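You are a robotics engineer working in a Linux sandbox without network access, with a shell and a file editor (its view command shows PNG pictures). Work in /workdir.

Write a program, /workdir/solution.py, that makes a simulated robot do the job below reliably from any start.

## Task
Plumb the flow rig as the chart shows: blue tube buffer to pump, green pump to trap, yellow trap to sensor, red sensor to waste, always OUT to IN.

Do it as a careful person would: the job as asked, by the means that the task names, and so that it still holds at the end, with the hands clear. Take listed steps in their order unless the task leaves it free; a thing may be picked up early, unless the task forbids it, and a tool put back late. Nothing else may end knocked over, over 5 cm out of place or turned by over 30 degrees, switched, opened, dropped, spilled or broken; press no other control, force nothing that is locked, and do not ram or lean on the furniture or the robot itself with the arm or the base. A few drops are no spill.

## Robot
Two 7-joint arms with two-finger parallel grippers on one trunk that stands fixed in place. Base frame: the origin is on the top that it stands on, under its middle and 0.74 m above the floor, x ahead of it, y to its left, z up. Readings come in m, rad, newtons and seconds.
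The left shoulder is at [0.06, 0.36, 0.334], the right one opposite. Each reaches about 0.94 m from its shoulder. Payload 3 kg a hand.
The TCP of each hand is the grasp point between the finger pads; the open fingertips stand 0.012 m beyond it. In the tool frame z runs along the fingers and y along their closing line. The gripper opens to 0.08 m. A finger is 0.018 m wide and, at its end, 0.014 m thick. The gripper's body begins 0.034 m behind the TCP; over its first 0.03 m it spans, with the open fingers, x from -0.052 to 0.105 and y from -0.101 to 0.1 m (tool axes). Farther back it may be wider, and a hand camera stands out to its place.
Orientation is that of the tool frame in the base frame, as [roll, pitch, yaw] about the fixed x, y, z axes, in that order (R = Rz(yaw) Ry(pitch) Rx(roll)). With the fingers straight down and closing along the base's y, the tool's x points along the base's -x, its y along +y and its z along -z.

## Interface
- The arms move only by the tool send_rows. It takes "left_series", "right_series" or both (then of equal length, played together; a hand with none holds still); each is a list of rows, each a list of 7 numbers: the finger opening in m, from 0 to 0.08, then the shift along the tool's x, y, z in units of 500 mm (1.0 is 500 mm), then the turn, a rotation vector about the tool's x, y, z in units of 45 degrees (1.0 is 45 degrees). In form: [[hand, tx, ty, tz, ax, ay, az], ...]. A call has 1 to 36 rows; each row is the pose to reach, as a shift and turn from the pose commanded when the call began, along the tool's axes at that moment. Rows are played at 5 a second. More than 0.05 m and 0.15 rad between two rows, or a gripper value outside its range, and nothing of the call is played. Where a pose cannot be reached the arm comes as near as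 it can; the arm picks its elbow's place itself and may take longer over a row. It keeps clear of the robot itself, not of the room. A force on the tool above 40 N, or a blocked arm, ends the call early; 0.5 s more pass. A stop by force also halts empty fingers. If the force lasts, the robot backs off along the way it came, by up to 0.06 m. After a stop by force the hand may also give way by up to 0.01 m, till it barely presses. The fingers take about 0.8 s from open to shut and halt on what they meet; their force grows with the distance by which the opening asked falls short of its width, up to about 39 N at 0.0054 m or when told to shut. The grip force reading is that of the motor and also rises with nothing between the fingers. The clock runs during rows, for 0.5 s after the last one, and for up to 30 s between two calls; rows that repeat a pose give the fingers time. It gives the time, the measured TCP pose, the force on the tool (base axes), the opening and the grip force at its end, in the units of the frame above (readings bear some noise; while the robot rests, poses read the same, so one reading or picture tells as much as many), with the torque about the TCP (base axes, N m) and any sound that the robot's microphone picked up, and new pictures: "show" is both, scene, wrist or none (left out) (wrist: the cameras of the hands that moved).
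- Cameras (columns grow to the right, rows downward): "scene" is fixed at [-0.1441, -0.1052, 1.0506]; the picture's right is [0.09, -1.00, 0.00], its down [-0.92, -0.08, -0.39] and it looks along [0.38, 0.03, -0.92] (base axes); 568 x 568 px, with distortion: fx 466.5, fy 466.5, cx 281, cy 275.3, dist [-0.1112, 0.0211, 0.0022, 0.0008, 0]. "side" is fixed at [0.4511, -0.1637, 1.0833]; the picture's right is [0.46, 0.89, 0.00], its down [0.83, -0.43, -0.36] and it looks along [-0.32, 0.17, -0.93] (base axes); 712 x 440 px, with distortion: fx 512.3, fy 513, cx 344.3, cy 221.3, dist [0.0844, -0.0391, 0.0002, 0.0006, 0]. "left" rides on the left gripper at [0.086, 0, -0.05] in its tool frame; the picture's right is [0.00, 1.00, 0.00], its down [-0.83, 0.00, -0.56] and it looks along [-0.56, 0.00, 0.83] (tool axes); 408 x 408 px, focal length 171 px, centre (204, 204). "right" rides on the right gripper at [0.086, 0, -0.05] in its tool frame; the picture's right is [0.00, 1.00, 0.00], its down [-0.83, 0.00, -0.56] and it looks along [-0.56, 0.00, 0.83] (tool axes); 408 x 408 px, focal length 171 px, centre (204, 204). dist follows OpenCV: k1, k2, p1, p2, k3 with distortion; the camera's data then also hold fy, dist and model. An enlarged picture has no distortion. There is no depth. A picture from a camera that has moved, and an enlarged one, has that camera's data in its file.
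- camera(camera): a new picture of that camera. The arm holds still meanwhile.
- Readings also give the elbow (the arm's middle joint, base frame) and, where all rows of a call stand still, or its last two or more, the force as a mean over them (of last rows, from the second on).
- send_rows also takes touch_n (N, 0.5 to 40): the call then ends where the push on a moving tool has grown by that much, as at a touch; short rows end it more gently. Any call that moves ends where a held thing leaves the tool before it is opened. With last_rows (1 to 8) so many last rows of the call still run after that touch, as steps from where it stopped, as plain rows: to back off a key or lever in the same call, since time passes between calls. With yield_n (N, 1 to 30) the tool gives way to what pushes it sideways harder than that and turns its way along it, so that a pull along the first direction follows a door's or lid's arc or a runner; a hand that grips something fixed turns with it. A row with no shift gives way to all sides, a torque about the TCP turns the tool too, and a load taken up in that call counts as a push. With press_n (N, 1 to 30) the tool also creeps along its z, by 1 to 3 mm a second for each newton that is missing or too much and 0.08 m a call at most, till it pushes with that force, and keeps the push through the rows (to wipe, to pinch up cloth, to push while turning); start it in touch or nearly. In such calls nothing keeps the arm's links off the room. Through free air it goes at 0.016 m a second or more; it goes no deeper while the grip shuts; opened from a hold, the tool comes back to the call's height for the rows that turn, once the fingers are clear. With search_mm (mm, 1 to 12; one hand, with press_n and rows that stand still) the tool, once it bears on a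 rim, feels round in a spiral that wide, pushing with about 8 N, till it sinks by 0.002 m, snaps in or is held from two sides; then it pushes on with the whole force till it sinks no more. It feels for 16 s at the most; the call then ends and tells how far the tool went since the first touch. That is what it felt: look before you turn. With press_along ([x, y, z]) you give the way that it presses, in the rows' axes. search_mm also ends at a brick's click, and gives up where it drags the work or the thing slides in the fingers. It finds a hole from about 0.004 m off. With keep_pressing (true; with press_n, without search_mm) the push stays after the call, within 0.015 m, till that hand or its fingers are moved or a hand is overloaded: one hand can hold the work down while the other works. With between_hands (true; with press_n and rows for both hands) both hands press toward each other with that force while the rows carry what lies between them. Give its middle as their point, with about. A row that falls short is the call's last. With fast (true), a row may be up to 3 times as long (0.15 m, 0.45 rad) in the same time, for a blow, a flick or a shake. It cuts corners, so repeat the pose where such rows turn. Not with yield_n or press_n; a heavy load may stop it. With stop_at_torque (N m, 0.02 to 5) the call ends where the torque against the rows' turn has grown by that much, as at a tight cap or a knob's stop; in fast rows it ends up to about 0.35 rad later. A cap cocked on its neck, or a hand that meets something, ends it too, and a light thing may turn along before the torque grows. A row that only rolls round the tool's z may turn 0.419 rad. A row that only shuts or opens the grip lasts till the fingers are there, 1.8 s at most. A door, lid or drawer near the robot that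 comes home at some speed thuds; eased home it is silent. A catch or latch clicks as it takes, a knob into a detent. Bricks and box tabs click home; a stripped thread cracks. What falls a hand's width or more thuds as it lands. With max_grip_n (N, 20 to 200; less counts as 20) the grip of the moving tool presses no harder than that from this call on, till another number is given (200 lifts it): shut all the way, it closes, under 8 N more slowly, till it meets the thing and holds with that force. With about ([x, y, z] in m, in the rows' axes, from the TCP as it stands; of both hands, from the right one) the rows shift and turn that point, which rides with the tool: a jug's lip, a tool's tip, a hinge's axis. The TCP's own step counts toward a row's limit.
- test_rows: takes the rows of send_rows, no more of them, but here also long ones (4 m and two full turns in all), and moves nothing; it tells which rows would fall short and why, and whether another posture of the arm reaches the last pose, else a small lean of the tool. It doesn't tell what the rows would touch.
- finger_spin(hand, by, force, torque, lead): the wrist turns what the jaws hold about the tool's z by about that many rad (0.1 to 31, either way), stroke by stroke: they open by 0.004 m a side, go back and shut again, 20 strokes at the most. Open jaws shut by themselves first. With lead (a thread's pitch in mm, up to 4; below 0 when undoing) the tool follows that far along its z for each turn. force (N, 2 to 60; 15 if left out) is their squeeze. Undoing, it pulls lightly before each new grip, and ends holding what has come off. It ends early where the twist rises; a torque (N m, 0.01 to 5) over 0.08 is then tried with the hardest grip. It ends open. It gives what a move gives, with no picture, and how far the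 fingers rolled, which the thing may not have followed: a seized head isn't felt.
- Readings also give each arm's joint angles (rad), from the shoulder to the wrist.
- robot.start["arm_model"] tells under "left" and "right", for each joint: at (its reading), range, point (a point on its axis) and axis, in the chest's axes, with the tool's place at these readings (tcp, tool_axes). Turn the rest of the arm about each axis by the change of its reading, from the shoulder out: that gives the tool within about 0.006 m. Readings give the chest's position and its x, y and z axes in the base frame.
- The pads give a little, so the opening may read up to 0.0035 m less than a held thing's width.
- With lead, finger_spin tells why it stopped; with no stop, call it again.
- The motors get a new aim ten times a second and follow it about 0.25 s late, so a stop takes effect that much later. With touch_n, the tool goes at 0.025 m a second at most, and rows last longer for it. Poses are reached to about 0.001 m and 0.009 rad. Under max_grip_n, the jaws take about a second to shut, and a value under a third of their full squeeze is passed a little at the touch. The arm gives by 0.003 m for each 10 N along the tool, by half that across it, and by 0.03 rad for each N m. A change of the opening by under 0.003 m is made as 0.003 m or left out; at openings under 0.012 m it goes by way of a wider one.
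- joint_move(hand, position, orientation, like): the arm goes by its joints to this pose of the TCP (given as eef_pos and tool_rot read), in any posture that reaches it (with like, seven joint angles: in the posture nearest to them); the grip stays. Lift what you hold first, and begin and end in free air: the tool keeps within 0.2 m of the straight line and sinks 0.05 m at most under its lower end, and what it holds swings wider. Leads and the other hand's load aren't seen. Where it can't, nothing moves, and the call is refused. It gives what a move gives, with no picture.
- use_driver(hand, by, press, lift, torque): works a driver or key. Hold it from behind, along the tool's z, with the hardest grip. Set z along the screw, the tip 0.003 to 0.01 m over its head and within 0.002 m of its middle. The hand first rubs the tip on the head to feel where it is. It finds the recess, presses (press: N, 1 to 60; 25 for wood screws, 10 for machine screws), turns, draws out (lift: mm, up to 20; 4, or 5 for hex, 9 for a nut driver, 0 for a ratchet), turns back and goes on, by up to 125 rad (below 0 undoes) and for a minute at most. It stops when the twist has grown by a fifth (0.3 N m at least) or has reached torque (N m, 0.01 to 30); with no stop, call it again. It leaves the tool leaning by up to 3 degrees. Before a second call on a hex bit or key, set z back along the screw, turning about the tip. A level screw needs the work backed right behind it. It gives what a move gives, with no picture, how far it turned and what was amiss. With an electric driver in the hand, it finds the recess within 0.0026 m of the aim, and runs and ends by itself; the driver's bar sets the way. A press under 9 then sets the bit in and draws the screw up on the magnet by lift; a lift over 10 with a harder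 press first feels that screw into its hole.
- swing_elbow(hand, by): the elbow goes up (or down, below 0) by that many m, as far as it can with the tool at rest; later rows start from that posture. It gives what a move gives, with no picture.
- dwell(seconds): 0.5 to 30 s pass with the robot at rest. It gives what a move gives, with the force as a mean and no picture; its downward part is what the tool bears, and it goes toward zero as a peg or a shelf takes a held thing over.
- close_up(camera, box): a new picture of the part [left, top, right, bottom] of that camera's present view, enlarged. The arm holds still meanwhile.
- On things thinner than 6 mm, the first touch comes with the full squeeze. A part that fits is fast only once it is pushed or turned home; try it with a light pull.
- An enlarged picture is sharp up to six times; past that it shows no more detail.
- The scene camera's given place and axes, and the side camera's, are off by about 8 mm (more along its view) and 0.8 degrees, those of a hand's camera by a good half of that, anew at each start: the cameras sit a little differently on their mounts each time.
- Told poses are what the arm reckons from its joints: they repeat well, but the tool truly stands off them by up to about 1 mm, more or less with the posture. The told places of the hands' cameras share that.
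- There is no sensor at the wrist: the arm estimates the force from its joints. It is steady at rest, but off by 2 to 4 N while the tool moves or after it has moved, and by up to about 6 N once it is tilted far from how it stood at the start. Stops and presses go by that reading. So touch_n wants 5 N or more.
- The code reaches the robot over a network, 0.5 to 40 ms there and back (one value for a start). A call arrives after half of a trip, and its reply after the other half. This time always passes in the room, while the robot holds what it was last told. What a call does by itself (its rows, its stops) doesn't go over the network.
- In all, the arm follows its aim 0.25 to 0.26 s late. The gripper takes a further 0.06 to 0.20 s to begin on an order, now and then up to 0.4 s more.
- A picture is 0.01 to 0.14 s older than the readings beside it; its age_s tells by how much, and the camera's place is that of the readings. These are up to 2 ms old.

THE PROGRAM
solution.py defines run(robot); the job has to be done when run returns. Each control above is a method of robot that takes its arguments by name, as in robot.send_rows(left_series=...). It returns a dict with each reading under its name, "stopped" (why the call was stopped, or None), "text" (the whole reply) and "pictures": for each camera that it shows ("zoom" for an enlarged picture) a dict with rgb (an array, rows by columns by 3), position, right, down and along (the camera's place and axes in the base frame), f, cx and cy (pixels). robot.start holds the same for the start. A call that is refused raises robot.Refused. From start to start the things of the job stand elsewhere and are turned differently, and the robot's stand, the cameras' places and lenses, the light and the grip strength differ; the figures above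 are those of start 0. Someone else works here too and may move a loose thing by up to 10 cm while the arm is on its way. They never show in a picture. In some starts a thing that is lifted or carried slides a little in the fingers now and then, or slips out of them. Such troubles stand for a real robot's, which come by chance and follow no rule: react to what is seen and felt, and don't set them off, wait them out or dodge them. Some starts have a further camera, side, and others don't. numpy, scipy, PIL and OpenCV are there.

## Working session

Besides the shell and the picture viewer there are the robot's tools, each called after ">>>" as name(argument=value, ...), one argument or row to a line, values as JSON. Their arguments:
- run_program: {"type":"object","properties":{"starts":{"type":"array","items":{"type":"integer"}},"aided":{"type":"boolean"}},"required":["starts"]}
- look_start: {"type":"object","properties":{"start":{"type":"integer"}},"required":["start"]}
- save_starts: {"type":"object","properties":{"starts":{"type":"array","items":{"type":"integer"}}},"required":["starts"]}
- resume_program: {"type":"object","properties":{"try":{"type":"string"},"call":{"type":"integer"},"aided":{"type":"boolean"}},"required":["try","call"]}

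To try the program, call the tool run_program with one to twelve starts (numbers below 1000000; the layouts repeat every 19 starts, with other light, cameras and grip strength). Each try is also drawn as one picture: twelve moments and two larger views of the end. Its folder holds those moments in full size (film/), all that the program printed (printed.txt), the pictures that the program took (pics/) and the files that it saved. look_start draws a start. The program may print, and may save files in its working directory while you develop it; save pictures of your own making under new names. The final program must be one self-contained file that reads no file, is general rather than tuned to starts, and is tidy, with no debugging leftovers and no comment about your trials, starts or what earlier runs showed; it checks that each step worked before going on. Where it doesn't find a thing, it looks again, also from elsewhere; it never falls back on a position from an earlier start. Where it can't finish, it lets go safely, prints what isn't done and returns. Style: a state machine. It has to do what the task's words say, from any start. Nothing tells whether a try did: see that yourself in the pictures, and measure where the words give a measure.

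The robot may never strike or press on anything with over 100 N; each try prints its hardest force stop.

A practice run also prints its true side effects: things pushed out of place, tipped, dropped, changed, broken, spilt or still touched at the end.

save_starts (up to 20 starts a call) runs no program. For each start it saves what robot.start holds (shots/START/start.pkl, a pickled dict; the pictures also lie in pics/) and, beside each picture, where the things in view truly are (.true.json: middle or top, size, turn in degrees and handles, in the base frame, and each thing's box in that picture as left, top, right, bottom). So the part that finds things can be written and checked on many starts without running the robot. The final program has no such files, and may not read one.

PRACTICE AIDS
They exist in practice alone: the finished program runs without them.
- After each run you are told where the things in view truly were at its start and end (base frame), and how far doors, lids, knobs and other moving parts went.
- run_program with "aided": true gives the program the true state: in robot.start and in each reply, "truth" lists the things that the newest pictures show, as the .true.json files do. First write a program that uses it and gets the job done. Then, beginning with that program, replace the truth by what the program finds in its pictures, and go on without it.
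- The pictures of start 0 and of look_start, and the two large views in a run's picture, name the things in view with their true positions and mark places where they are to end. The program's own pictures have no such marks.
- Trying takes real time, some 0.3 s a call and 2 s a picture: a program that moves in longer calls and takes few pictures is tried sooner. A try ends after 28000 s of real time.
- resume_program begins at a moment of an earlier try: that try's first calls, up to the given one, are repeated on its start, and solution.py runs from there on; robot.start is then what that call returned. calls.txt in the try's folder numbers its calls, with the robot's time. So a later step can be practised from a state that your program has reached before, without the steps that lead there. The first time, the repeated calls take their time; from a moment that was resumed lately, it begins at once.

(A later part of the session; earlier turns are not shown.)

```bash
cd /workdir && cat src/e_job.py
```

```text
# ---------------------------------------------------------------------------------------------
# The state machine
# ---------------------------------------------------------------------------------------------

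MOST_LOOKS = 16  # for one port
MOST_INSPECTIONS = 12
MOST_SETBACKS = 30
PLUGGING_LIMIT = 0.145  # how far toward its own side an arm can plug
# Places (x, y, tilt) by way of which the left hand may travel; leaning back unwinds the arm.
DETOURS = ([], [(0.215, -0.04, 8.0)], [(0.22, -0.04, -10.0)])
# How the left hand may turn and roll to get at a port, plainest first; the right one mirrors it.
APPROACHES = np.array([(0, 0), (0, 8), (0, -8), (0, 15), (0, -15), (0, 22), (0, -22), (-2, -15),
                       (-2, -22), (-3.5, -22), (-3.5, -28)])
# Turns and slopes about a port's mouth that free a connector which sticks half way.
ROCKING = [(0, 0), (0, 0), (0, 0), (0, 2), (0, 4), (0, 6), (0, 8), (0, 8), (3, 6), (3, 3), (0, 3),
           (-3, 3), (-3, 0), (0, -2), (0, -4), (0, -4), (0, -1)]


@dataclass
class Effort:
    """What has been tried for the port in hand."""
    port: Port
    looks: int = 0
    snags: int = 0
    rechecked: bool = False
    stuck: set = field(default_factory=set)  # arms that found no good grip as things lie
    too_short: set = field(default_factory=set)  # arms that didn't reach the port
    bad_grips: list = field(default_factory=list)
    used_spots: list = field(default_factory=list)


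class Plumber:
    """Each state is a method that returns the next state; None ends the job."""

    def __init__(self, robot):
        self.robot = robot
        readings = dict(robot.start)
        self.arms = [Arm(robot, readings, "left", 1), Arm(robot, readings, "right", -1)]
        self.arm = None  # the arm at work; the other one is parked
        self.plugged, self.given_up = set(), []
        self.effort = self.grip = self.overview = self.target = self.failed_state = None
        self.crept, self.reseated = [], []  # ports whose connector has crept out a little
        self.connectors, self.clouds = [], {}
        self.setbacks = self.inspections = 0
        self.verified = False

    def run(self):
        state = self.clear_the_way
        while state is not None and self.setbacks < MOST_SETBACKS + 5:
            try:
                state = state()
            except (Setback, self.robot.Refused) as setback:
                print(f"{state.__name__}: {setback}")
                self.setbacks += 1
                self.failed_state, state = state, self.recover
        missing = [str(port) for port in PORTS if port not in self.plugged]
        print("Not done: " + "; ".join(missing) if missing else "All four tubes are plugged in.")

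    # --- getting about ------------------------------------------------------------------------

    @property
    def rig(self):
        return self.arm.rig

    @property
    def popped(self):
        """Whether a connector was heard to come out since the last inspection."""
        return any(arm.heard_pop for arm in self.arms) and self.inspections < MOST_INSPECTIONS

    def other_arm(self):
        return self.arms[self.arm is self.arms[0]]

    def room(self, pose):
        """How far the hand and the connector in it would be from the rig at this pose."""
        if self.rig is None:
            return np.inf
        points = hand_points(pose, self.arm.opening)
        if self.holding() and self.grip.on_collar:
            points = np.r_[points, (pose @ self.grip.held).place([[NOSE[1], 0.0, -NOSE[2]]])]
        return self.rig.clearance(points, self.plugged)

    def slack(self, pose):
        """The length of tube to spare between the hand at this pose and the end that is plugged."""
        if not self.holding() or self.effort.port.partner not in self.plugged:
            return np.inf
        held, stub = min(self.grip.spot, RELIEF[0]), 0.03  # the tube leaves each hold straight
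        tail = (pose @ self.grip.held).place([held - stub, 0.0, 0.0])
        root = self.rig.seat(self.effort.port.partner).at(RELIEF[0] - stub)
        return TUBE_LENGTH + held + RELIEF[0] - 2 * stub - np.linalg.norm(tail - root)

    def routes(self, goal):
        """Ways to the goal that pass over the tubes and clear the rig, the most direct first."""
        here, side = self.arm.pose, self.arm.side
        gap = min(trunk_gap(here, side), trunk_gap(goal, side)) - 0.008
        margin = min(0.005, self.room(here), self.room(goal)) - 0.001
        spare = min(0.0, self.slack(here), self.slack(goal)) - 0.015
        heights = TRAVEL_HEIGHTS if self.holding() else TRAVEL_HEIGHTS[1:]
        if here.is_near(goal, 0.025, 20) and min(here.position[2], goal.position[2]) > 0.04:
            yield [goal]
        for detour in DETOURS:
            for height, slant in itertools.product(heights, (False, True)):
                start, end = (pose.drawn_back(rise / -pose.axes[2, 2]) if slant else
                              pose.shifted(rise * UP) for pose in (here, goal)
                              for rise in [max(height - pose.position[2], 0.0)])
                middle = [Pose(np.array([x, y * side, height]), tool_axes(0.0, tilt))
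                          for x, y, tilt in detour]
                way = [here, start, *middle, end, goal]
                legs = [(a, b) for a, b in zip(way, way[1:]) if not a.is_near(b, 0.002, 0.5)]
                if all(self.room(pose) > margin and self.slack(pose) > spare
                       and trunk_gap(pose, side) > gap
                       for a, b in legs for pose in a.towards(b, 0.015)):
                    yield [b for _, b in legs[:-1]] + [goal]
                    break

    def route(self, goal, *then):
        """A way to the goal that the arm can follow, also on through further poses; or None."""
        return next((way for way in self.routes(goal) if self.arm.can_reach(*way, *then)), None)

    def travel(self, goal):
        """Go to the goal, or as near to it as the arm comes."""
        way = self.route(goal) or [*self.routes(goal), None][0]
        if way is None:
            raise Setback("there is no clear way")
        self.follow(*way)

    def follow(self, *way):
        """Go along a way; with a tube in the hand, gently enough not to pull the others out."""
        if not (self.holding() and self.plugged):
            self.arm.move(*way, step=0.025 if self.holding() else 0.04)
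        elif not self.arm.haul(way, min(6.0 + 1.5 * self.effort.snags ** 2, 30.0)):
            self.effort.snags += 1
            self.note_bad_grip()
            self.put_down()
            raise Setback("the tube is caught")

    def first_in_reach(self, options, approach):
        """The first option with a pose that the hand gets to by way of approach(option)."""
        failed = []
        for option in options:
            if len(failed) < 40 and not any(option.pose.is_near(pose, 0.02, 3) for pose in failed):
                if self.route(approach(option), option.pose):
                    return option
                failed.append(option.pose)
        return None

    def come_up(self):
        """Bring the working hand up to its ready pose, in a posture with the elbow on top."""
        arm = self.arm
        if arm.miss(arm.ready_pose) > 0.01:
            self.travel(arm.ready_pose)
        if arm.pose.position[2] < 0.24:
            arm.raise_whole(0.31)
        if arm.pose.position[2] < 0.24:
            raise Setback("the hand doesn't come up")
        if arm.twisted or arm.miss(arm.ready_pose) > 0.01:
            arm.swing_to(arm.ready_pose, WORK_JOINTS)

    def put_arm_away(self):
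        if self.arm is not None:
            self.come_up()
            self.arm.swing_to(self.arm.park_pose, PARK_JOINTS)
            self.arm = None

    def take_arm(self, arm):
        if arm is not self.arm:
            self.put_arm_away()
            self.arm = arm
            arm.swing_to(arm.ready_pose, WORK_JOINTS)

    def look(self, points=None):
        """A picture from the working hand, without the connectors that are plugged in."""
        view = self.arm.look(points)
        for port in self.plugged:
            view.hide(self.rig.seat(port).rims(RELIEF[0], COLLAR[1], COLLAR[2] + 0.0015))
        return view

    def holding(self):
        return (self.grip is not None and self.arm.opening == 0.0
                and self.arm.width > self.grip.widths[0])

    def let_go(self):
        """Open the fingers a little and draw the hand back along them."""
        self.grip = None
        self.arm.set_opening(float(np.clip(self.arm.width + 0.011, 0.018, 0.08)))
        self.arm.move(self.arm.pose.drawn_back(0.024), step=0.012)

    def put_down(self):
        """Lower what the hand holds to just above the table, and let go of it."""
        if self.holding():
            self.arm.feel_to(self.arm.pose.at_height(0.028))
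        self.grip = None
        self.arm.set_opening(max(self.arm.opening, 0.025))

    def back_off(self):
        """Get the hand out of a tight place, by the first of a few ways that is free."""
        here = self.arm.pose
        goals = [here.shifted(shift) for shift in (
            [0.015, 0.0, 0.025], [0.0, 0.0, 0.03], [-0.02, 0.0, 0.02], [-0.02, 0.0, 0.0],
            [0.0, -0.04 * np.sign(here.position[1]), 0.01])]
        for goal in sorted(goals, key=lambda goal: -min(self.room(goal), 0.006)):
            if self.room(goal) > 0.0:
                with contextlib.suppress(Setback):
                    return self.arm.move(goal, step=0.015)

    def can_plug(self, arm):
        return (arm.side * self.rig.mouth(self.effort.port)[1] < PLUGGING_LIMIT
                and arm.name not in self.effort.too_short)

    # --- getting ready ------------------------------------------------------------------------

    def clear_the_way(self):
        """Park both hands high above the far side of the table."""
        for arm in sorted(self.arms, key=lambda arm: arm.side * arm.pose.position[1]):
            x, y, z = arm.pose.position
            arm.opening = 0.08
            arm.move(Pose(np.array([min(x, 0.54), y, max(z, 0.42)]), tool_axes()), arm.park_pose)
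            arm.swing_to(arm.park_pose, PARK_JOINTS)
        return self.find_the_rig

    def find_the_rig(self):
        """With each hand: find the rig, then calibrate the camera on its ports."""
        for arm in self.arms:
            for y, tilt in ((0.0, 12.0), (-0.08, 5.0), (0.05, 20.0)):
                if arm.rig is None:
                    self.take_arm(arm)
                    self.come_up()
                    arm.move(Pose(np.array([0.23, y * arm.side, 0.24]), tool_axes(0.0, tilt)))
                    self.calibrate_arm(arm, find_rig(arm.look()))
            if arm.rig is None:
                print(f"The {arm.name} camera doesn't find the rig.")
                return self.finish
        return self.choose_port

    def calibrate_arm(self, arm, rough):
        if rough is None:
            return
        arm.rig, views, side, result = rough, [], arm.side, None
        try:
            for y, z, yaw, tilt, roll in ((0.03, 0.11, -30, 10, 0), (-0.04, 0.11, 25, 10, 0),
                                          (-0.14, 0.11, 0, 20, 0), (-0.10, 0.16, 0, -10, 15)):
                self.travel(Pose(rough.to_base([-0.065, y * side, z]),
                                 tool_axes(rough.yaw + yaw * side, tilt, roll * side)))
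                field_of_view = CAMERA_PLACE + around(UP, 0.82) @ CAMERA_AXES
                views.append(arm.look(arm.pose.place(field_of_view)))
            result = calibrate(views, rough)
        finally:
            arm.mount, arm.rig = result or (np.zeros(6), None)

    # --- finding a connector ------------------------------------------------------------------

    def choose_port(self):
        """Take the tubes in their order; a port that was given up gets a second turn at the end."""
        waiting = [port for port in PORTS
                   if port not in self.plugged and self.given_up.count(port) < 2]
        if self.crept and not waiting:
            return self.reseat
        if self.popped or not (waiting or self.verified or self.inspections >= MOST_INSPECTIONS):
            return self.inspect
        if not waiting:
            return self.finish
        self.effort = Effort(min(waiting, key=self.given_up.count))
        return self.seek

    def lag(self, end, ends):
        """How far this end of the tube lies from the side that belongs to the port in hand.

        Each end goes to the port on its own side, so that the tube doesn't get twisted."""
        port = self.effort.port
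        side = np.sign(self.rig.port_y(port) - self.rig.port_y(port.partner)) * self.rig.axes[:, 1]
        return max(other.centre @ side for other in ends) - end.centre @ side

    def seek(self):
        """Look over the whole table for a loose end of the right colour, and choose an arm."""
        effort, arm = self.effort, self.arm
        if self.popped:
            return self.inspect
        if effort.looks >= MOST_LOOKS:
            self.given_up.append(effort.port)
            return self.choose_port
        arm.opening = 0.08
        if arm.twisted:
            self.come_up()
        y = (0.0, -0.1, 0.04)[effort.looks // 2 % 3] * arm.side
        self.travel(Pose(np.array([self.rig.origin[0] - 0.02, y, 0.24]), tool_axes(0.0, -20.0)))
        self.overview = self.look()
        loose = [port for port in (effort.port, effort.port.partner) if port not in self.plugged]
        ends = spot_connectors([self.overview], effort.port.colour, self.rig, (-0.4, 0.4),
                               (COLLAR[2],), 0.3)[:len(loose)]
        ends = [end for end in ends if end.quality > ends[0].quality - 0.25]
        if not ends:
            self.target = self.rig.to_base([-0.1, (0.0, 0.17, -0.17)[effort.looks % 3], 0.0])
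            return self.survey
        if effort.looks == 0 and effort.port.partner not in self.given_up:
            # The farther port comes first: then the leading end tows the other one behind it.
            middle = np.mean([end.centre[1] for end in ends])
            effort.port = max(loose, key=lambda port: abs(self.rig.mouth(port)[1] - middle))
        ends = sorted(ends, key=lambda end: self.lag(end, ends))
        end = ends[effort.looks // 4 % len(ends)]
        close = [one.centre for one in ends if np.linalg.norm(one.centre - end.centre) < 0.1]
        self.target = np.mean(close, axis=0)
        self.take_arm(min(self.arms, key=lambda arm: self.arm_cost(arm, end.centre)))
        return self.survey

    def arm_cost(self, arm, place):
        """Arms work best on the side away from them; the one that can plug is preferred."""
        ys = arm.side * np.array([place[1], self.rig.mouth(self.effort.port)[1]])
        hardship = strain(Pose(place + 0.008 * UP, tool_axes(0.0, 13.0)), arm.side)
        return (20.0 * (arm.name in self.effort.stuck) + 2.0 * (not self.can_plug(arm))
                + 2.0 * min(hardship, 4.0)
< truncated lines 310-350 >
...ectors:
            lag = self.lag(connector, self.connectors)
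            for grip in possible_grips(connector, effort.port, *scene):
                arcs = arcs_to_cross(grip.point, effort.port, *scene)
                grip.cost += min(100.0 * lag, 3.0) + 5.0 * arcs / (1 + len(effort.used_spots))
                for bad in effort.bad_grips:
                    grip.cost += 2.0 * np.exp(-np.linalg.norm(grip.pose.position - bad) / 0.01)
                grips.append(grip)
        own, other = (self.ranked_grips(grips, arm) for arm in (self.arm, self.other_arm()))
        if other and not effort.stuck:
            own = [grip for grip in own if grip.cost < other[0].cost + 1.2]
        self.arm.opening = 0.025
        self.grip = self.first_in_reach(own, lambda grip: grip.way_in[0])
        if self.grip is not None:
            return self.hover
        effort.stuck = {self.arm.name}
        return self.seek

    # --- taking it ----------------------------------------------------------------------------

    def hover(self):
        """Stand over the place to be gripped and check that the connector still lies there."""
        grip, effort = self.grip, self.effort
        above, colour = grip.way_in[0], effort.port.colour
        self.arm.opening = grip.opening
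        self.travel(above)
        if self.arm.miss(above) > 0.008:
            self.note_bad_grip()
            raise Setback("the hand doesn't get over the connector")
        view = self.look(around(grip.point, 0.035, 0.01))
        if grip.on_collar:
            seen = fit_connector([view], colour, grip.connector, (0.004, 0.004, 0.0003, 8, 1))
            shift = np.linalg.norm(seen.centre - grip.connector.centre)
            there = seen.quality > 0.6 and shift < 0.003
        else:
            patch = grip.point + grid(*[np.linspace(-0.005, 0.005, 5)] * 2, [0.0])[:, :, 0]
            there = view.sample(view.paints[colour] + view.covered(colour), patch).max() > 0.5
        if there or effort.rechecked:
            effort.rechecked = False
            return self.take
        effort.rechecked, self.grip = True, None
        return self.seek

    def note_bad_grip(self):
        """Shun this place from now on; after three bad grips the other arm gets a turn."""
        self.effort.bad_grips.append(self.grip.pose.position)
        if len(self.effort.bad_grips) % 3 == 0:
            self.effort.stuck = {self.arm.name}

    def take(self):
        """Feel down to the connector, shut the fingers and judge by their width what they hold."""
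        grip, arm, effort = self.grip, self.arm, self.effort
        if arm.feel_to(*grip.way_in[1:]) < 0.006:
            arm.set_opening(0.0)
        if not self.holding() or arm.width > grip.widths[1]:
            self.note_bad_grip()
            self.let_go()
            return self.seek
        effort.stuck = set()
        grip.fit_to_plug &= arm.pose.is_near(grip.pose, 0.003, 5)
        grip.held = arm.pose.inverse() @ grip.pose @ grip.held
        grip.held.position[1] = 0.0
        depth, beside = self.depth_in(effort.port, grip.connector)
        if depth > 0.0 and beside < 0.005 and grip.fit_to_plug:
            return self.press
        self.follow(arm.pose.drawn_back(0.024))
        return self.carry if grip.fit_to_plug and self.can_plug(arm) else self.lay_out

    def free_space(self, place):
        """How far the other tubes are from a place on the table, as the overview showed them."""
        span, view = np.arange(-0.05, 0.051, 0.002), self.overview
        lying = place * [1, 1, 0] + grid(span, span, [TUBE_RADIUS])[:, :, 0]
        rise = PORT_HEIGHT + 0.008 + self.rig.to_rig(lying)[..., :1] / 3  # of a tube from a port
        hanging = lying + np.clip(rise, 0.0, PORT_HEIGHT) * UP
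        hung = {port.colour for port in self.plugged}
        taken = np.any([view.sample(paint, hanging if colour in hung else lying) > 0.4
                        for colour, paint in view.paints.items()
                        if colour != self.effort.port.colour], axis=0)
        distance = np.linalg.norm((lying - place) * [1.2, 1.0, 0.0], axis=2)
        return distance[taken].min(initial=0.05)

    def laying_places(self):
        """Poses in which the hand could set its connector down for a better grip, best first."""
        grip, arm, effort = self.grip, self.arm, self.effort
        plugger = arm if self.can_plug(arm) else self.other_arm()
        tether, goal = self.rig.mouth(effort.port.partner), self.rig.mouth(effort.port)[1]
        best_y = (arm.pose.position[1] + goal) / 2
        if grip.spot < -0.05:  # a long end trails behind the hand
            best_y = goal + np.sign(goal - grip.connector.centre[1]) * 0.8 * (-grip.spot - 0.05)
        best_depth = 0.06 if MODULE_TOPS[effort.port.module][1] > 0.15 else 0.075
        places = []
        for depth, y in itertools.product((0.05, 0.06, 0.075, 0.09, 0.11, 0.14),
                                          np.arange(-0.21, 0.211, 0.015)):
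            place = np.array([self.rig.to_base([-depth, y, 0.0])[0], y, COLLAR[2]])
            cost = 30 * abs(depth - best_depth) + 6 * abs(y - best_y)
            if effort.port.partner in self.plugged:
                if np.linalg.norm(place - tether) > 0.21:
                    continue
                cost += 60 * max(0.04 - abs(y - tether[1]), 0.0)
            for other in self.connectors:  # stay clear of the tube's other end, without crossing it
                way = np.sign(grip.connector.centre[1] - other.centre[1])
                cost += 70 * abs(way) * np.clip(0.05 - way * (y - other.centre[1]), 0.0, 0.05)
            cost += 70 * (0.05 - self.free_space(place))
            cost += 40 * (max(plugger.side * y - 0.04, 0.0) + max(arm.side * y - 0.06, 0.0))
            cost += sum(np.exp(-np.linalg.norm(place - used) / 0.02) for used in effort.used_spots)
            places.append((cost, place))
        places, options = sorted(places, key=lambda place: place[0])[:50], []
        spare = min(0.015, self.slack(arm.pose) + 0.02)
        hand = grip.held.inverse().shifted([max(-grip.spot - 0.1, 0.0), 0.0, 0.0])
        for (cost, place), heading, pitch in itertools.product(places, range(-180, 180, 15),
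                                                               (0, 10, -10)):
            pose = Pose(place, attitude(self.rig.yaw + heading, pitch)) @ hand
            height = max(pose.position[2] + abs(pitch) / 3000, lowest_height(pose.axes))
            pose = pose.at_height(height + 0.001)
            hardship = strain(pose, arm.side)
            if (hardship < 3.0 and pose.place(HAND_BODY)[:, 2].min() > 0.012
                    and self.slack(pose) > spare and self.room(pose) > 0.005):
                needed = 0.04 + 0.1 * np.sin(np.radians(min(abs(heading), 180 - abs(heading)) - 25))
                total = cost + abs(heading) / 25 + abs(pitch) / 30 + hardship
                total += 60 * max(needed + self.rig.to_rig(place)[0], 0.0)  # room to grip it again
                options.append(replace(grip, point=place, pose=pose, cost=total))
        return sorted(options, key=lambda option: option.cost)

    def lay_out(self):
        """Lay the connector in a free place before the rig, pointing at it, for a better grip."""
        arm, effort = self.arm, self.effort
        chosen = self.first_in_reach(self.laying_places(), lambda one: one.pose.shifted(0.025 * UP))
        if chosen is None:
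            self.note_bad_grip()
            self.put_down()
            self.back_off()
            return self.seek
        self.target = chosen.point
        effort.used_spots.append(self.target)
        self.travel(chosen.pose.shifted(0.025 * UP))
        if not self.holding():
            raise Setback("the connector slipped out")
        arm.feel_to(chosen.pose)
        carry_on = self.grip.on_collar and self.can_plug(arm) and effort.looks < MOST_LOOKS
        self.let_go()
        return self.survey if carry_on and not arm.twisted else self.seek

    # --- plugging it --------------------------------------------------------------------------

    def plug_pose(self, gap, yaw, roll):
        """The hand's pose that holds the nose that gap before the port.

        The nose points up a little, as the push bends the wrist the other way. Further pushes
        with the same grip try other slopes."""
        axes = attitude(self.rig.yaw + yaw, (2, 6, -2)[self.grip.presses % 3], roll)
        tip = self.rig.mouth(self.effort.port) - gap * self.rig.inward
        return Pose(tip - NOSE[1] * axes[:, 0], axes) @ self.grip.held.inverse()

    def way_to_port(self):
        """Poses that lead before the port, the last being the one to press from; or None."""
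        for yaw, roll in self.arm.side * APPROACHES:
            before = self.plug_pose(0.012, 3 * yaw, roll)
            start, home = self.plug_pose(0.004, yaw, roll), self.plug_pose(-0.011, yaw, roll)
            if self.rig.clearance(home.place(HAND_BODY), self.plugged) > 0.0015:
                way = self.route(before, start, home)
                if way:
                    return way + [start]
        return None

    def carry(self):
        """Bring the connector before its port."""
        way = self.way_to_port()
        if way is None:
            self.effort.too_short = {self.arm.name} if self.can_plug(self.other_arm()) else set()
            return self.lay_out
        self.follow(*way[:-1])
        return self.aim

    def aim(self):
        """Look how the connector now sits in the fingers, and set its nose before the hole."""
        arm, grip = self.arm, self.grip
        if not self.holding():
            raise Setback("the connector slipped out")
        expected = arm.pose @ grip.held
        view = arm.look(around(expected.position, 0.015, 0.015))
        seen = measure_held(view, self.effort.port.colour, expected)
        if seen is None:
            grip.held = arm.pose.inverse() @ expected.shifted(-0.012 * UP)  # it may hang lower
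            return self.lay_out
        grip.held = arm.pose.inverse() @ seen
        grip.held.position[1] = 0.0
        sound = grip.presses < 3 and grip.lean < MOST_LEAN + 6 and not grip.by_the_rim
        way = sound and self.way_to_port()
        if not way:
            return self.lay_out
        arm.move(*way, step=0.008)
        if arm.miss(way[-1]) > 0.006:
            raise Setback("the hand doesn't get to the port")
        return self.press

    def press(self):
        """Press the connector in, feeling for the hole and if need be rocking it, till it snaps."""
        arm, port, inward = self.arm, self.effort.port, self.rig.inward
        snapped = arm.push([arm.pose] * 3, inward, search_mm=5)
        if not snapped and self.holding():
            mouth = Pose(self.rig.mouth(port), self.rig.axes)
            hand = mouth.inverse() @ arm.pose
            poses = [mouth @ Pose(np.zeros(3), attitude(*turn)) @ hand for turn in ROCKING]
            snapped = arm.push(poses, inward)
        if snapped:
            self.plugged.add(port)
            self.verified = False
            self.let_go()
            return self.choose_port
        self.grip.presses += 1
        arm.move(arm.pose.shifted(-0.02 * inward), step=0.005)
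        return self.aim

    # --- checking and ending ------------------------------------------------------------------

    def inspect(self):
        """Look at every port; those whose collar doesn't meet the panel are to be done again."""
        self.inspections += 1
        for arm in self.arms:
            arm.heard_pop = False
        arm, unseen, self.crept = self.arm, set(self.plugged), []
        arm.opening = 0.08
        if arm.twisted:
            self.come_up()
        for y in -arm.side * np.array([0.17, 0.0, -0.17, 0.1, -0.1]):
            seats = {port: self.rig.seat(port) for port in unseen
                     if abs(self.rig.port_y(port) - y) < 0.13}
            if not seats:
                continue
            place = self.rig.to_base([-0.05, y, 0.15])
            place[1] = arm.side * np.clip(arm.side * place[1], -0.18, 0.08)
            self.travel(Pose(place, tool_axes(self.rig.yaw, -5.0)))
            view = arm.look(np.concatenate([around(seat.centre, 0.03) for seat in seats.values()]))
            gaps = {}
            for port, seat in seats.items():
                seen = fit_connector([view], port.colour, seat, (0.004, 0.001, 0.0001, 2, 1))
                gap = (seat.centre - seen.centre) @ self.rig.inward
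                if seen.quality > 0.6 and gap < 0.0035:
                    gaps[port] = gap
            unseen -= set(gaps)
            flush = min([0.0002, *gaps.values()])
            self.crept += [port for port, gap in gaps.items()
                           if gap - flush > 0.0005 + 0.001 * self.reseated.count(port)]
        self.plugged -= unseen
        self.verified = True
        return self.choose_port

    def reseat(self):
        """Take hold of a connector that has crept out a little, and press it home again."""
        self.effort, self.verified = Effort(self.crept.pop()), False
        self.reseated.append(self.effort.port)
        y = self.rig.mouth(self.effort.port)[1]
        self.take_arm(self.arm if self.arm.side * y < 0.05 else self.other_arm())
        arm, seat = self.arm, self.rig.seat(self.effort.port)
        self.grip = make_grip(seat, PLUG_SPOT, seat.at(PLUG_SPOT), seat.axis, self.rig.yaw, 24.0,
                              0.009)
        arm.opening = self.grip.opening + 0.003
        for yaw, roll in arm.side * APPROACHES:
            home = self.plug_pose(NOSE[0] - NOSE[1], yaw, roll)
            if self.rig.clearance(home.place(HAND_BODY), self.plugged) > 0.002:
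                way = self.route(home.drawn_back(0.03), home)
                if way:
                    arm.move(*way)
                    if arm.feel_to(home) < 0.003:
                        arm.set_opening(0.0)
                    if self.holding():
                        arm.push([arm.pose] * 5, self.rig.inward, force=22)
                    self.let_go()
                    break
        return self.choose_port

    def recover(self):
        """After a setback: put down what is held, get the hand clear and look afresh."""
        arm = self.arm
        if arm is None:
            return self.clear_the_way if self.setbacks < MOST_SETBACKS else None
        if self.holding() and self.failed_state in (self.take, self.carry, self.aim, self.press):
            self.back_off()
            return self.lay_out
        self.put_down()
        self.back_off()
        if self.setbacks >= MOST_SETBACKS:
            return self.finish
        if any(arm.rig is None for arm in self.arms):
            return self.find_the_rig
        busy = self.effort is not None and self.effort.port not in self.plugged
        return self.seek if busy else self.choose_port

    def finish(self):
        self.put_arm_away()
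        return None


def run(robot):
    Plumber(robot).run()
```

```bash
cd /workdir && cat src/b_see.py
```

```text
# ---------------------------------------------------------------------------------------------
# Seeing
# ---------------------------------------------------------------------------------------------

class View:
    """A picture of a hand's camera, with that camera's place corrected for its mount."""

    def __init__(self, picture, tool, mount, white):
        self.rgb = np.asarray(picture["rgb"], np.float32) / (255.0 * np.float32(white))
        self.grey = self.rgb.mean(axis=2)
        self.hsv = cv2.cvtColor(cv2.GaussianBlur(self.rgb, (0, 0), 0.7) + 0.01, cv2.COLOR_RGB2HSV)
        self.paints = {colour: self.paint(*spec) for colour, spec in PAINTS.items()}
        self.hidden = np.zeros_like(self.grey)
        self.focal = picture["f"]
        self.middle = np.array([picture["cx"], picture["cy"]]) - 0.5
        self.tool = tool
        self.told_origin = np.array(picture["position"])
        self.told_axes = np.array([picture["right"], picture["down"], picture["along"]])
        self.remount(mount)

    def remount(self, mount):
        """mount: the camera's shift and turn (rad) from its told place, in the tool's axes."""
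        self.origin = self.told_origin + self.tool @ mount[:3]
        self.axes = self.told_axes @ Rotation.from_rotvec(self.tool @ mount[3:]).as_matrix().T

    def paint(self, hue, tolerance, none, full):
        near = np.clip((tolerance - np.abs(wrap(self.hsv[..., 0] - hue))) / 5.0 + 0.5, 0, 1)
        return near * np.clip((self.hsv[..., 1] - none) / (full - none), 0, 1)

    def hide(self, corners):
        """Disregard what lies behind or within the convex body with these corners."""
        pixels = np.clip(self.project(corners), -1e4, 1e4).astype(np.int32)
        cv2.fillConvexPoly(self.hidden, cv2.convexHull(pixels), 1.0)
        for paint in self.paints.values():
            paint[self.hidden > 0] = 0.0

    def covered(self, colour):
        """Where something else may hide a thing of this colour."""
        others = [paint for name, paint in self.paints.items() if name != colour]
        return np.max(others + [self.hidden], axis=0)

    def project(self, points):
        local = (points - self.origin) @ self.axes.T
        return self.middle + self.focal * local[..., :2] / np.maximum(local[..., 2:], 1e-3)

    def rays(self, pixels):
        flat = (pixels - self.middle) / self.focal
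        return np.concatenate([flat, np.ones_like(flat[..., :1])], axis=-1) @ self.axes

    def pixel_size(self, points):
        return (points - self.origin) @ self.axes[2] / self.focal

    def shows(self, point, margin=0):
        pixel = self.project(point)
        return bool(np.all(pixel > margin) and np.all(pixel < len(self.grey) - 1 - margin))

    def sample(self, image, points, outside=0.0):
        """The image's values where a two-dimensional array of points appears."""
        where = np.clip(self.project(points), -1e4, 1e4).astype(np.float32)
        return cv2.remap(image, where, None, cv2.INTER_LINEAR, borderValue=outside)


def white_of(picture):
    """The colour cast of a camera, from a picture that shows mostly grey and white things."""
    rgb = cv2.blur(np.asarray(picture["rgb"], np.float32), (5, 5)).reshape(-1, 3)
    rgb = rgb[(rgb.min(axis=1) > 30) & (rgb.max(axis=1) < 245)]
    return np.median(rgb / rgb.mean(axis=1, keepdims=True), axis=0) if len(rgb) else np.ones(3)


def find_rig(view):
    """The rig's rough place, by the light and dark pattern of its front; None if it isn't seen."""
    grey = cv2.GaussianBlur(view.grey, (0, 0), 1.0)
    middles = np.array([Rig.module_y(module) for module in MODULES])
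    across = (middles[:, None] + MODULE_WIDTH * np.array([-0.42, 0.0, 0.42])).ravel()
    ends = (middles[0] + MODULE_WIDTH / 2 + 0.012) * np.array([1, -1])
    groups = [(1.0, grid([0.0], across, [0.058])), (1.0, grid([0.007], across, [MODULE_HEIGHT])),
              (1.0, grid([0.0], middles, [0.02, 0.035])), (0.4, grid([0.0], across, [BAND_HEIGHT])),
              (0.3, grid([0.0], middles[1:] + MODULE_PITCH / 2, [0.04, 0.06, 0.08])),
              (0.5, grid([0.0], [Rig.port_y(port) for port in PORTS], [PORT_HEIGHT])),
              (0.6, grid([0.0], ends, [0.04, 0.06, 0.08])), (0.6, grid([-0.01], middles, [0.0]))]
    points = np.concatenate([group.reshape(-1, 3) for _, group in groups])
    light = np.concatenate([np.full(group.size // 3, value) for value, group in groups])
    light = unit(light - light.mean())
    places = grid(np.arange(0.18, 0.42, 0.003), np.arange(-0.18, 0.18, 0.004), [0.0])
    places = places.reshape(-1, 1, 3)
    best, found = 0.6, None
    for yaw in np.arange(-20.0, 20.1, 1.0):
        seen = view.sample(grey, places + points @ attitude(yaw).T, float(grey.mean()))
        seen -= seen.mean(axis=1, keepdims=True)
        score = seen @ light / (np.linalg.norm(seen, axis=1) + 0.02)
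        if score.max() > best:
            best, found = score.max(), Rig(*places[score.argmax(), 0], yaw)
    return found


def match_ports(view, rig, slack):
    """The pixels of the empty ports that the view shows within slack of their expected places."""
    step, half = 0.0004, 27
    radius = step * np.linalg.norm(grid(*[np.arange(-half, half + 1)] * 2), axis=-1)
    model = np.select([radius < PORT_HOLE, radius < PORT_RING], [0.2, 0.6], 1.0)
    model = cv2.GaussianBlur(model.astype(np.float32), (0, 0), 1.2)
    reach = int(slack / step)
    span = step * np.arange(-half - reach, half + reach + 1)
    patch = grid([0.0], span, span)[0] @ rig.axes.T
    scores = {port: cv2.matchTemplate(view.sample(view.grey, rig.mouth(port) + patch), model,
                                      cv2.TM_CCOEFF_NORMED)
              for port in PORTS if view.shows(rig.mouth(port))}
    matches = {}
    for port, score in scores.items():
        i, j = np.unravel_index(score.argmax(), score.shape)
        if score[i, j] < 0.85 or min(i, j) < 1 or max(i, j) >= 2 * reach:
            continue
        fine = [0.5 * (a - c) / min(a - 2 * b + c, -1e-9)
                for a, b, c in (score[i - 1:i + 2, j], score[i, j - 1:j + 2])]
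        shift = step * (np.array([i, j]) + fine - reach)
        matches[port] = view.project(rig.mouth(port) + rig.axes[:, 1:] @ shift)
    return matches


def calibrate(views, rig):
    """The camera's mount and the rig's place that best explain the ports in all the views.

    Returns None if too few ports are seen or if they don't agree."""
    state = np.r_[np.zeros(6), rig.pose]
    spread = np.array([0.005] * 3 + [0.008] * 3 + [0.05, 0.05, 0.0001, 10.0])
    expected = state.copy()

    def errors(guess):
        placed, parts = Rig(*guess[6:]), [0.2 * (guess - expected) / spread]
        for view, found in zip(views, matches):
            view.remount(guess[:6])
            for port, pixel in found.items():
                mouth = placed.mouth(port)
                parts.append((view.project(mouth) - pixel) * view.pixel_size(mouth) * 1000)
        return np.concatenate(parts)

    for slack in (0.024, 0.008, 0.003):
        matches = [match_ports(view, Rig(*state[6:]), slack) for view in views]
        if sum(len(found) >= 2 for found in matches) < 3:
            return None
        state = least_squares(errors, state, loss="soft_l1", f_scale=0.3, x_scale=spread).x
        miss = np.abs(errors(state)[len(state):])
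    return (state[:6], Rig(*state[6:])) if np.median(miss) < 0.5 else None


def outline_distance(view, connector, pixels):
    """How far the pixels lie outside the outline of the connector's coloured parts."""
    distances = []
    for part in (COLLAR, RELIEF, (RELIEF[0] - 0.008, RELIEF[0], TUBE_RADIUS)):
        rims = view.project(connector.rims(*part))
        hull = rims[cv2.convexHull(rims.astype(np.float32), returnPoints=False)[:, 0]]
        edges = np.roll(hull, -1, axis=0) - hull + 1e-9
        normals = unit(edges[:, ::-1] * [1, -1])
        distances.append((pixels @ normals.T - (hull * normals).sum(axis=1)).max(axis=1))
    return np.min(distances, axis=0)


def fit_connector(views, colour, guess, spread, rounds=2):
    """Move a guessed connector till its outline covers its colour in all the views.

    spread: how far it may be off along its axis, sideways, upward, in heading and in pitch."""
    frame = attitude(heading_of(guess.axis), pitch_of(guess.axis))
    spread, state = np.array([*spread, 0.0002]), np.zeros(6)  # the last one swells the outline
    views = [view for view in views if view.shows(guess.centre, 5)]

    def moved(change):
        change = change * spread
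        return Connector(guess.centre + frame @ change[:3], frame @ attitude(*change[3:5])[:, 0])

    def cover(change, view, pixels):
        outside = outline_distance(view, moved(change), pixels) * view.pixel_size(guess.centre)
        return 0.5 - 0.5 * np.tanh((outside - (change[5] - 0.5) * spread[5]) / 0.0006)

    def errors(change):
        return np.concatenate([change] + [0.3 * (cover(change, view, pixels) - seen) * weight
                                          for view, pixels, seen, weight in patches])

    if not views:
        return Connector(guess.centre, guess.axis, 0.0)
    for _ in range(rounds):
        patches, connector = [], moved(state)
        for view in views:
            size = view.pixel_size(guess.centre)
            pixels = view.project(connector.centre) + grid(
                *[np.arange(-0.026, 0.026, 0.0007) / size] * 2).reshape(-1, 2)
            keep = (outline_distance(view, connector, pixels) * size < 0.004) & np.all(
                (pixels > 0) & (pixels < len(view.grey) - 1), axis=1)
            where = pixels[None, keep].astype(np.float32)
            seen, other = (cv2.remap(image, where, None, cv2.INTER_LINEAR)[0]
                           for image in (view.paints[colour], view.covered(colour)))
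            patches.append((view, pixels[keep], seen, 1.0 - other))
        state = least_squares(errors, state, max_nfev=12, ftol=1e-3, xtol=1e-3).x
    connector, overlaps = moved(state), []
    for view, pixels, seen, weight in patches:
        model = cover(state, view, pixels)
        overlaps.append((np.minimum(model, seen) * weight).sum()
                        / max((np.maximum(model, seen) * weight).sum(), 1.0))
    connector.quality = float(np.mean(overlaps))
    return connector


def connector_stencil(heading, step):
    """Weights that favour a connector with that heading on a map of one colour."""
    span = step * np.arange(-int(0.028 / step), int(0.028 / step) + 1)
    along, side, _ = np.moveaxis(grid(span, span, [0.0])[:, :, 0] @ attitude(heading), -1, 0)
    side = np.abs(side)
    beside = (along > COLLAR[0] + 0.001) & (along < COLLAR[1] - 0.001)
    behind = (along > RELIEF[0] - 0.005) & (along < COLLAR[0] - 0.002)
    ahead = (along > COLLAR[1] + 0.002) & (along < COLLAR[1] + 0.007)
    parts = ((0.5, beside & (side < 0.003)), (0.4, beside & (side > 0.003) & (side < 0.0058)),
             (0.1, behind & (side < 0.002)), (-0.4, beside & (side > 0.0085) & (side < 0.011)),
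             (-0.3, behind & (side > 0.0055) & (side < 0.009)), (-0.3, ahead & (side < 0.004)))
    return sum(weight * part / part.sum() for weight, part in parts).astype(np.float32)


def spot_connectors(views, colour, rig, y_range, heights, least):
    """Rough places of the connectors of one colour in front of the rig, the likeliest first."""
    step = 0.0012
    xs, ys = np.arange(-rig.origin[0] - 0.02, 0.0, step), np.arange(*y_range, step)
    headings = np.arange(0.0, 360.0, 15.0)
    stencils = [connector_stencil(heading, step) for heading in headings]
    others = [view.covered(colour) for view in views]
    best = np.zeros((len(xs), len(ys)), np.float32)
    best_height, best_heading = best.copy(), best.copy()
    for height in heights:
        points = rig.to_base(grid(xs, ys, [height])[:, :, 0])
        own = np.array([view.sample(view.paints[colour], points) for view in views])
        hidden = np.array([view.sample(other, points, 1.0) for view, other in zip(views, others)])
        solid = np.minimum((own + 0.8 * hidden).min(axis=0), own.max(axis=0) + 0.4 * hidden.min(0))
        if not solid.any():
            continue
        for heading, stencil in zip(headings, stencils):
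            score = cv2.filter2D(solid, -1, stencil, borderType=cv2.BORDER_CONSTANT) - height
            better = score > best
            best[better] = score[better]
            best_height[better], best_heading[better] = height, heading
    found = []
    while best.max() > least and len(found) < 5:
        i, j = np.unravel_index(best.argmax(), best.shape)
        found.append(Connector(rig.to_base([xs[i], ys[j], best_height[i, j]]),
                               attitude(rig.yaw + best_heading[i, j])[:, 0], float(best[i, j])))
        way = attitude(best_heading[i, j])[1::-1, 0] / step
        ends = [tuple(int(value) for value in [j, i] + along * way) for along in (-0.02, 0.006)]
        cv2.line(best, *ends, 0.0, int(0.018 / step))
    return found


def settled(connector):
    """The connector resting on the table, if it was measured to lie about that low."""
    axis = connector.axis if abs(pitch_of(connector.axis)) > 2.5 else connector.axis * [1, 1, 0]
    resting = Connector(connector.centre.copy(), unit(axis), connector.quality)
    resting.centre[2] -= resting.rims(*COLLAR)[:, 2].min()
    return resting if connector.centre[2] < resting.centre[2] + 0.0015 else connector


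def measure_connectors(views, colour, rig, near):
    """The connectors of one colour near a place, measured in several views."""
    y = rig.to_rig(near)[1]
    heights = (0.0065, 0.011, 0.017, 0.024, 0.032, 0.040, PORT_HEIGHT)
    found = []
    for rough in spot_connectors(views, colour, rig, (y - 0.12, y + 0.12), heights, 0.45):
        fits = [rough]
        for sign in (1, -1, -1):  # nose and tail are easily mistaken for each other
            guess = Connector(fits[-1].centre, sign * fits[-1].axis)
            fits.append(fit_connector(views, colour, guess, (0.005, 0.005, 0.005, 15, 15)))
        found.append(settled(max(fits[1:], key=lambda fit: fit.quality)))
    kept = []
    for fit in sorted(found, key=lambda fit: -fit.quality):
        sight = unit(fit.centre - views[0].origin)
        apart = [np.linalg.norm(np.cross(fit.centre - one.centre, sight)) for one in kept]
        if fit.quality > 0.65 and min(apart, default=1.0) > 0.011:
            kept.append(fit)
    return kept[:2]


def measure_held(view, colour, expected):
    """The pose of a connector between the fingers, seen from behind; None if it doesn't show.

    Slid and pitched versions of the expected pose are scored by the edges at its three rims."""
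    smooth = cv2.GaussianBlur(view.rgb, (0, 0), 1.5)
    tint = cv2.cvtColor(np.float32([[[PAINTS[colour][0], 1, 1]]]), cv2.COLOR_HSV2RGB)[0, 0]
    tint = unit(tint - tint.mean())
    rear, front, radius = COLLAR[0] + 0.001, COLLAR[1] - 0.0005, COLLAR[2] - 0.0002  # chamfered
    face, side = expected.place([rear, 0.0, 0.0]), expected.axes[:, 1]
    sight = unit(face - view.origin)
    slides = grid(np.linspace(-0.009, 0.009, 7), np.linspace(-0.0012, 0.0012, 7),
                  np.linspace(-0.01, 0.01, 51)).reshape(-1, 3)
    faces = face + slides @ np.array([sight, side, np.cross(sight, side)])
    best, found = 1.35, None
    for pitch in range(-40, 51, 2):
        axes = expected.axes @ attitude(0.0, pitch)
        outward = CIRCLE @ axes[:, 1:].T

        def edge(along, size):
            """The colours just inside a rim, and their step to those just outside."""
            middles = faces[:, None] + (along - rear) * axes[:, 0]
            inside, outside = (view.sample(smooth, middles + (size + offset) * outward)
                               for offset in (-0.0003, 0.0003))
            return inside, inside - outside

        inside, step = edge(rear, radius)
        score = np.tanh(np.linalg.norm(step, axis=2) / 0.06) * np.clip(inside @ tint / 0.08, 0, 1)
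        step = edge(RELIEF[0] + 0.0007, RELIEF[2] - 0.0001)[1]
        score += np.tanh(np.linalg.norm(step, axis=2) / 0.03)
        to_camera = unit(view.origin - face - (front - rear) * axes[:, 0] - radius * outward)
        in_sight = np.clip((to_camera * outward).sum(axis=1) / 0.08, 0, 1)
        score += 1.5 * in_sight * (np.tanh(edge(front, radius)[1] @ tint / 0.04) - 0.55)
        score = score.mean(axis=1) - 0.002 * abs(pitch) - 12.5 * np.abs(slides[:, 0])
        if score.max() > best:
            best, found = score.max(), Pose(faces[score.argmax()] - rear * axes[:, 0], axes)
    return found if found and stray_share(view, colour, found) < 0.08 else None


def stray_share(view, colour, pose):
    """How much of the thick coloured thing between the fingers lies outside a connector's pose."""
    size = view.pixel_size(pose.position)
    disc = cv2.getStructuringElement(cv2.MORPH_ELLIPSE, (int(0.0045 / size) * 2 + 1,) * 2)
    coloured = (view.paints[colour] > 0.4).astype(np.uint8)
    pixels = np.argwhere(cv2.morphologyEx(coloured, cv2.MORPH_OPEN, disc, borderValue=0))[::7, ::-1]
    pixels = pixels[np.abs(pixels[:, 0] - view.project(pose.position)[0]) * size < COLLAR[2]]
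    outside = outline_distance(view, Connector(pose.position, pose.axes[:, 0]), pixels) * size
    return np.count_nonzero(outside > 0.0012) / max(len(pixels), 1)


def nose_points(views, colour, rig, near):
    """Points (x, y, z, radius) on the white noses of the connectors of one colour near a place."""
    y = rig.to_rig(near)[1]
    found = spot_connectors(views, colour, rig, (y - 0.12, y + 0.12), (0.0065, 0.011), 0.6)
    points = [np.r_[point, NOSE[2]] for one in found for point in one.at([0.014, 0.018])]
    return np.reshape(points, (-1, 4))


def tube_points(views, colour, rig):
    """Points (x, y, z, radius) on the middle line of a tube, as the first view shows it."""
    ridges, gaps = [], []
    for view in views:
        depth = cv2.distanceTransform((view.paints[colour] > 0.5).astype(np.uint8), cv2.DIST_L2, 5)
        ridge = (depth > 1.5) & (depth > cv2.dilate(depth, np.ones((5, 5))) - 0.8)
        gap = cv2.distanceTransform((~ridge).astype(np.uint8), cv2.DIST_L2, 5)
        ridges.append((ridge, depth))
        gaps.append(np.where(view.covered(colour) > 0.5, np.minimum(gap, 2.5), gap))
    first, (ridge, depth) = views[0], ridges[0]
    rows, columns = np.nonzero(ridge)
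    rays = first.rays(np.stack([columns, rows], axis=1).astype(float))
    down = rays[:, 2] < -0.2
    rays, widths = rays[down][:20000], depth[rows, columns][down][:20000]
    if not len(rays):
        return np.zeros((0, 4))
    heights = np.arange(TUBE_RADIUS, 0.08, 0.001)
    points = first.origin + rays[:, None] * ((heights - first.origin[2]) / rays[:, 2:])[..., None]
    miss = sum(np.minimum(view.sample(gap, points, 3.5), 8.0)
               for view, gap in zip(views[1:], gaps[1:])) / max(len(views) - 1, 1)
    level = (miss + 25.0 * heights).argmin(axis=1)
    index = np.arange(len(level))
    points, miss = points[index, level], miss[index, level]
    radii = np.clip(widths * first.pixel_size(points), TUBE_RADIUS, COLLAR[2])
    cloud = np.c_[points, radii][(miss < 4.0) & (rig.to_rig(points)[:, 0] < 0.0)]
    _, cell = np.unique(np.round(cloud[:, :2] / 0.002), axis=0, return_inverse=True)
    cell = cell.ravel()
    return np.array([np.median(cloud[cell == k], axis=0) for k in np.unique(cell)]).reshape(-1, 4)


def trace_tube(connector, cloud, length=0.21, step=0.006):
    """Follow a tube back from its connector, also across short stretches where it is hidden.

    Returns a list of (distance along the tube, point, way to the connector)."""
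    cloud, flatten = cloud[cloud[:, 3] < 0.005, :3], np.array([1.0, 1.0, 0.4])  # heights are rough
    points, distances = list(connector.at([COLLAR[0], RELIEF[0]])), [-COLLAR[0], -RELIEF[0]]
    while len(cloud) and distances[-1] < length:
        offsets = (cloud - points[-1]) * flatten
        spans = np.linalg.norm(offsets, axis=1) + 1e-9
        ahead = offsets @ unit((points[-1] - points[-2]) * flatten) / spans
        costs = np.where((spans > step) & (ahead > 0.2), spans * (4.0 - 3.0 * ahead), np.inf)
        if costs.min() > 0.08:
            break
        near = np.linalg.norm(offsets - offsets[costs.argmin()], axis=1) < 0.003
        points.append(np.median(cloud[near], axis=0))
        distances.append(distances[-1] + np.linalg.norm(points[-1] - points[-2]))
    return [(distance, point, unit(before - after)) for distance, before, point, after
            in zip(distances[2:], points[1:], points[2:], points[3:])]
```

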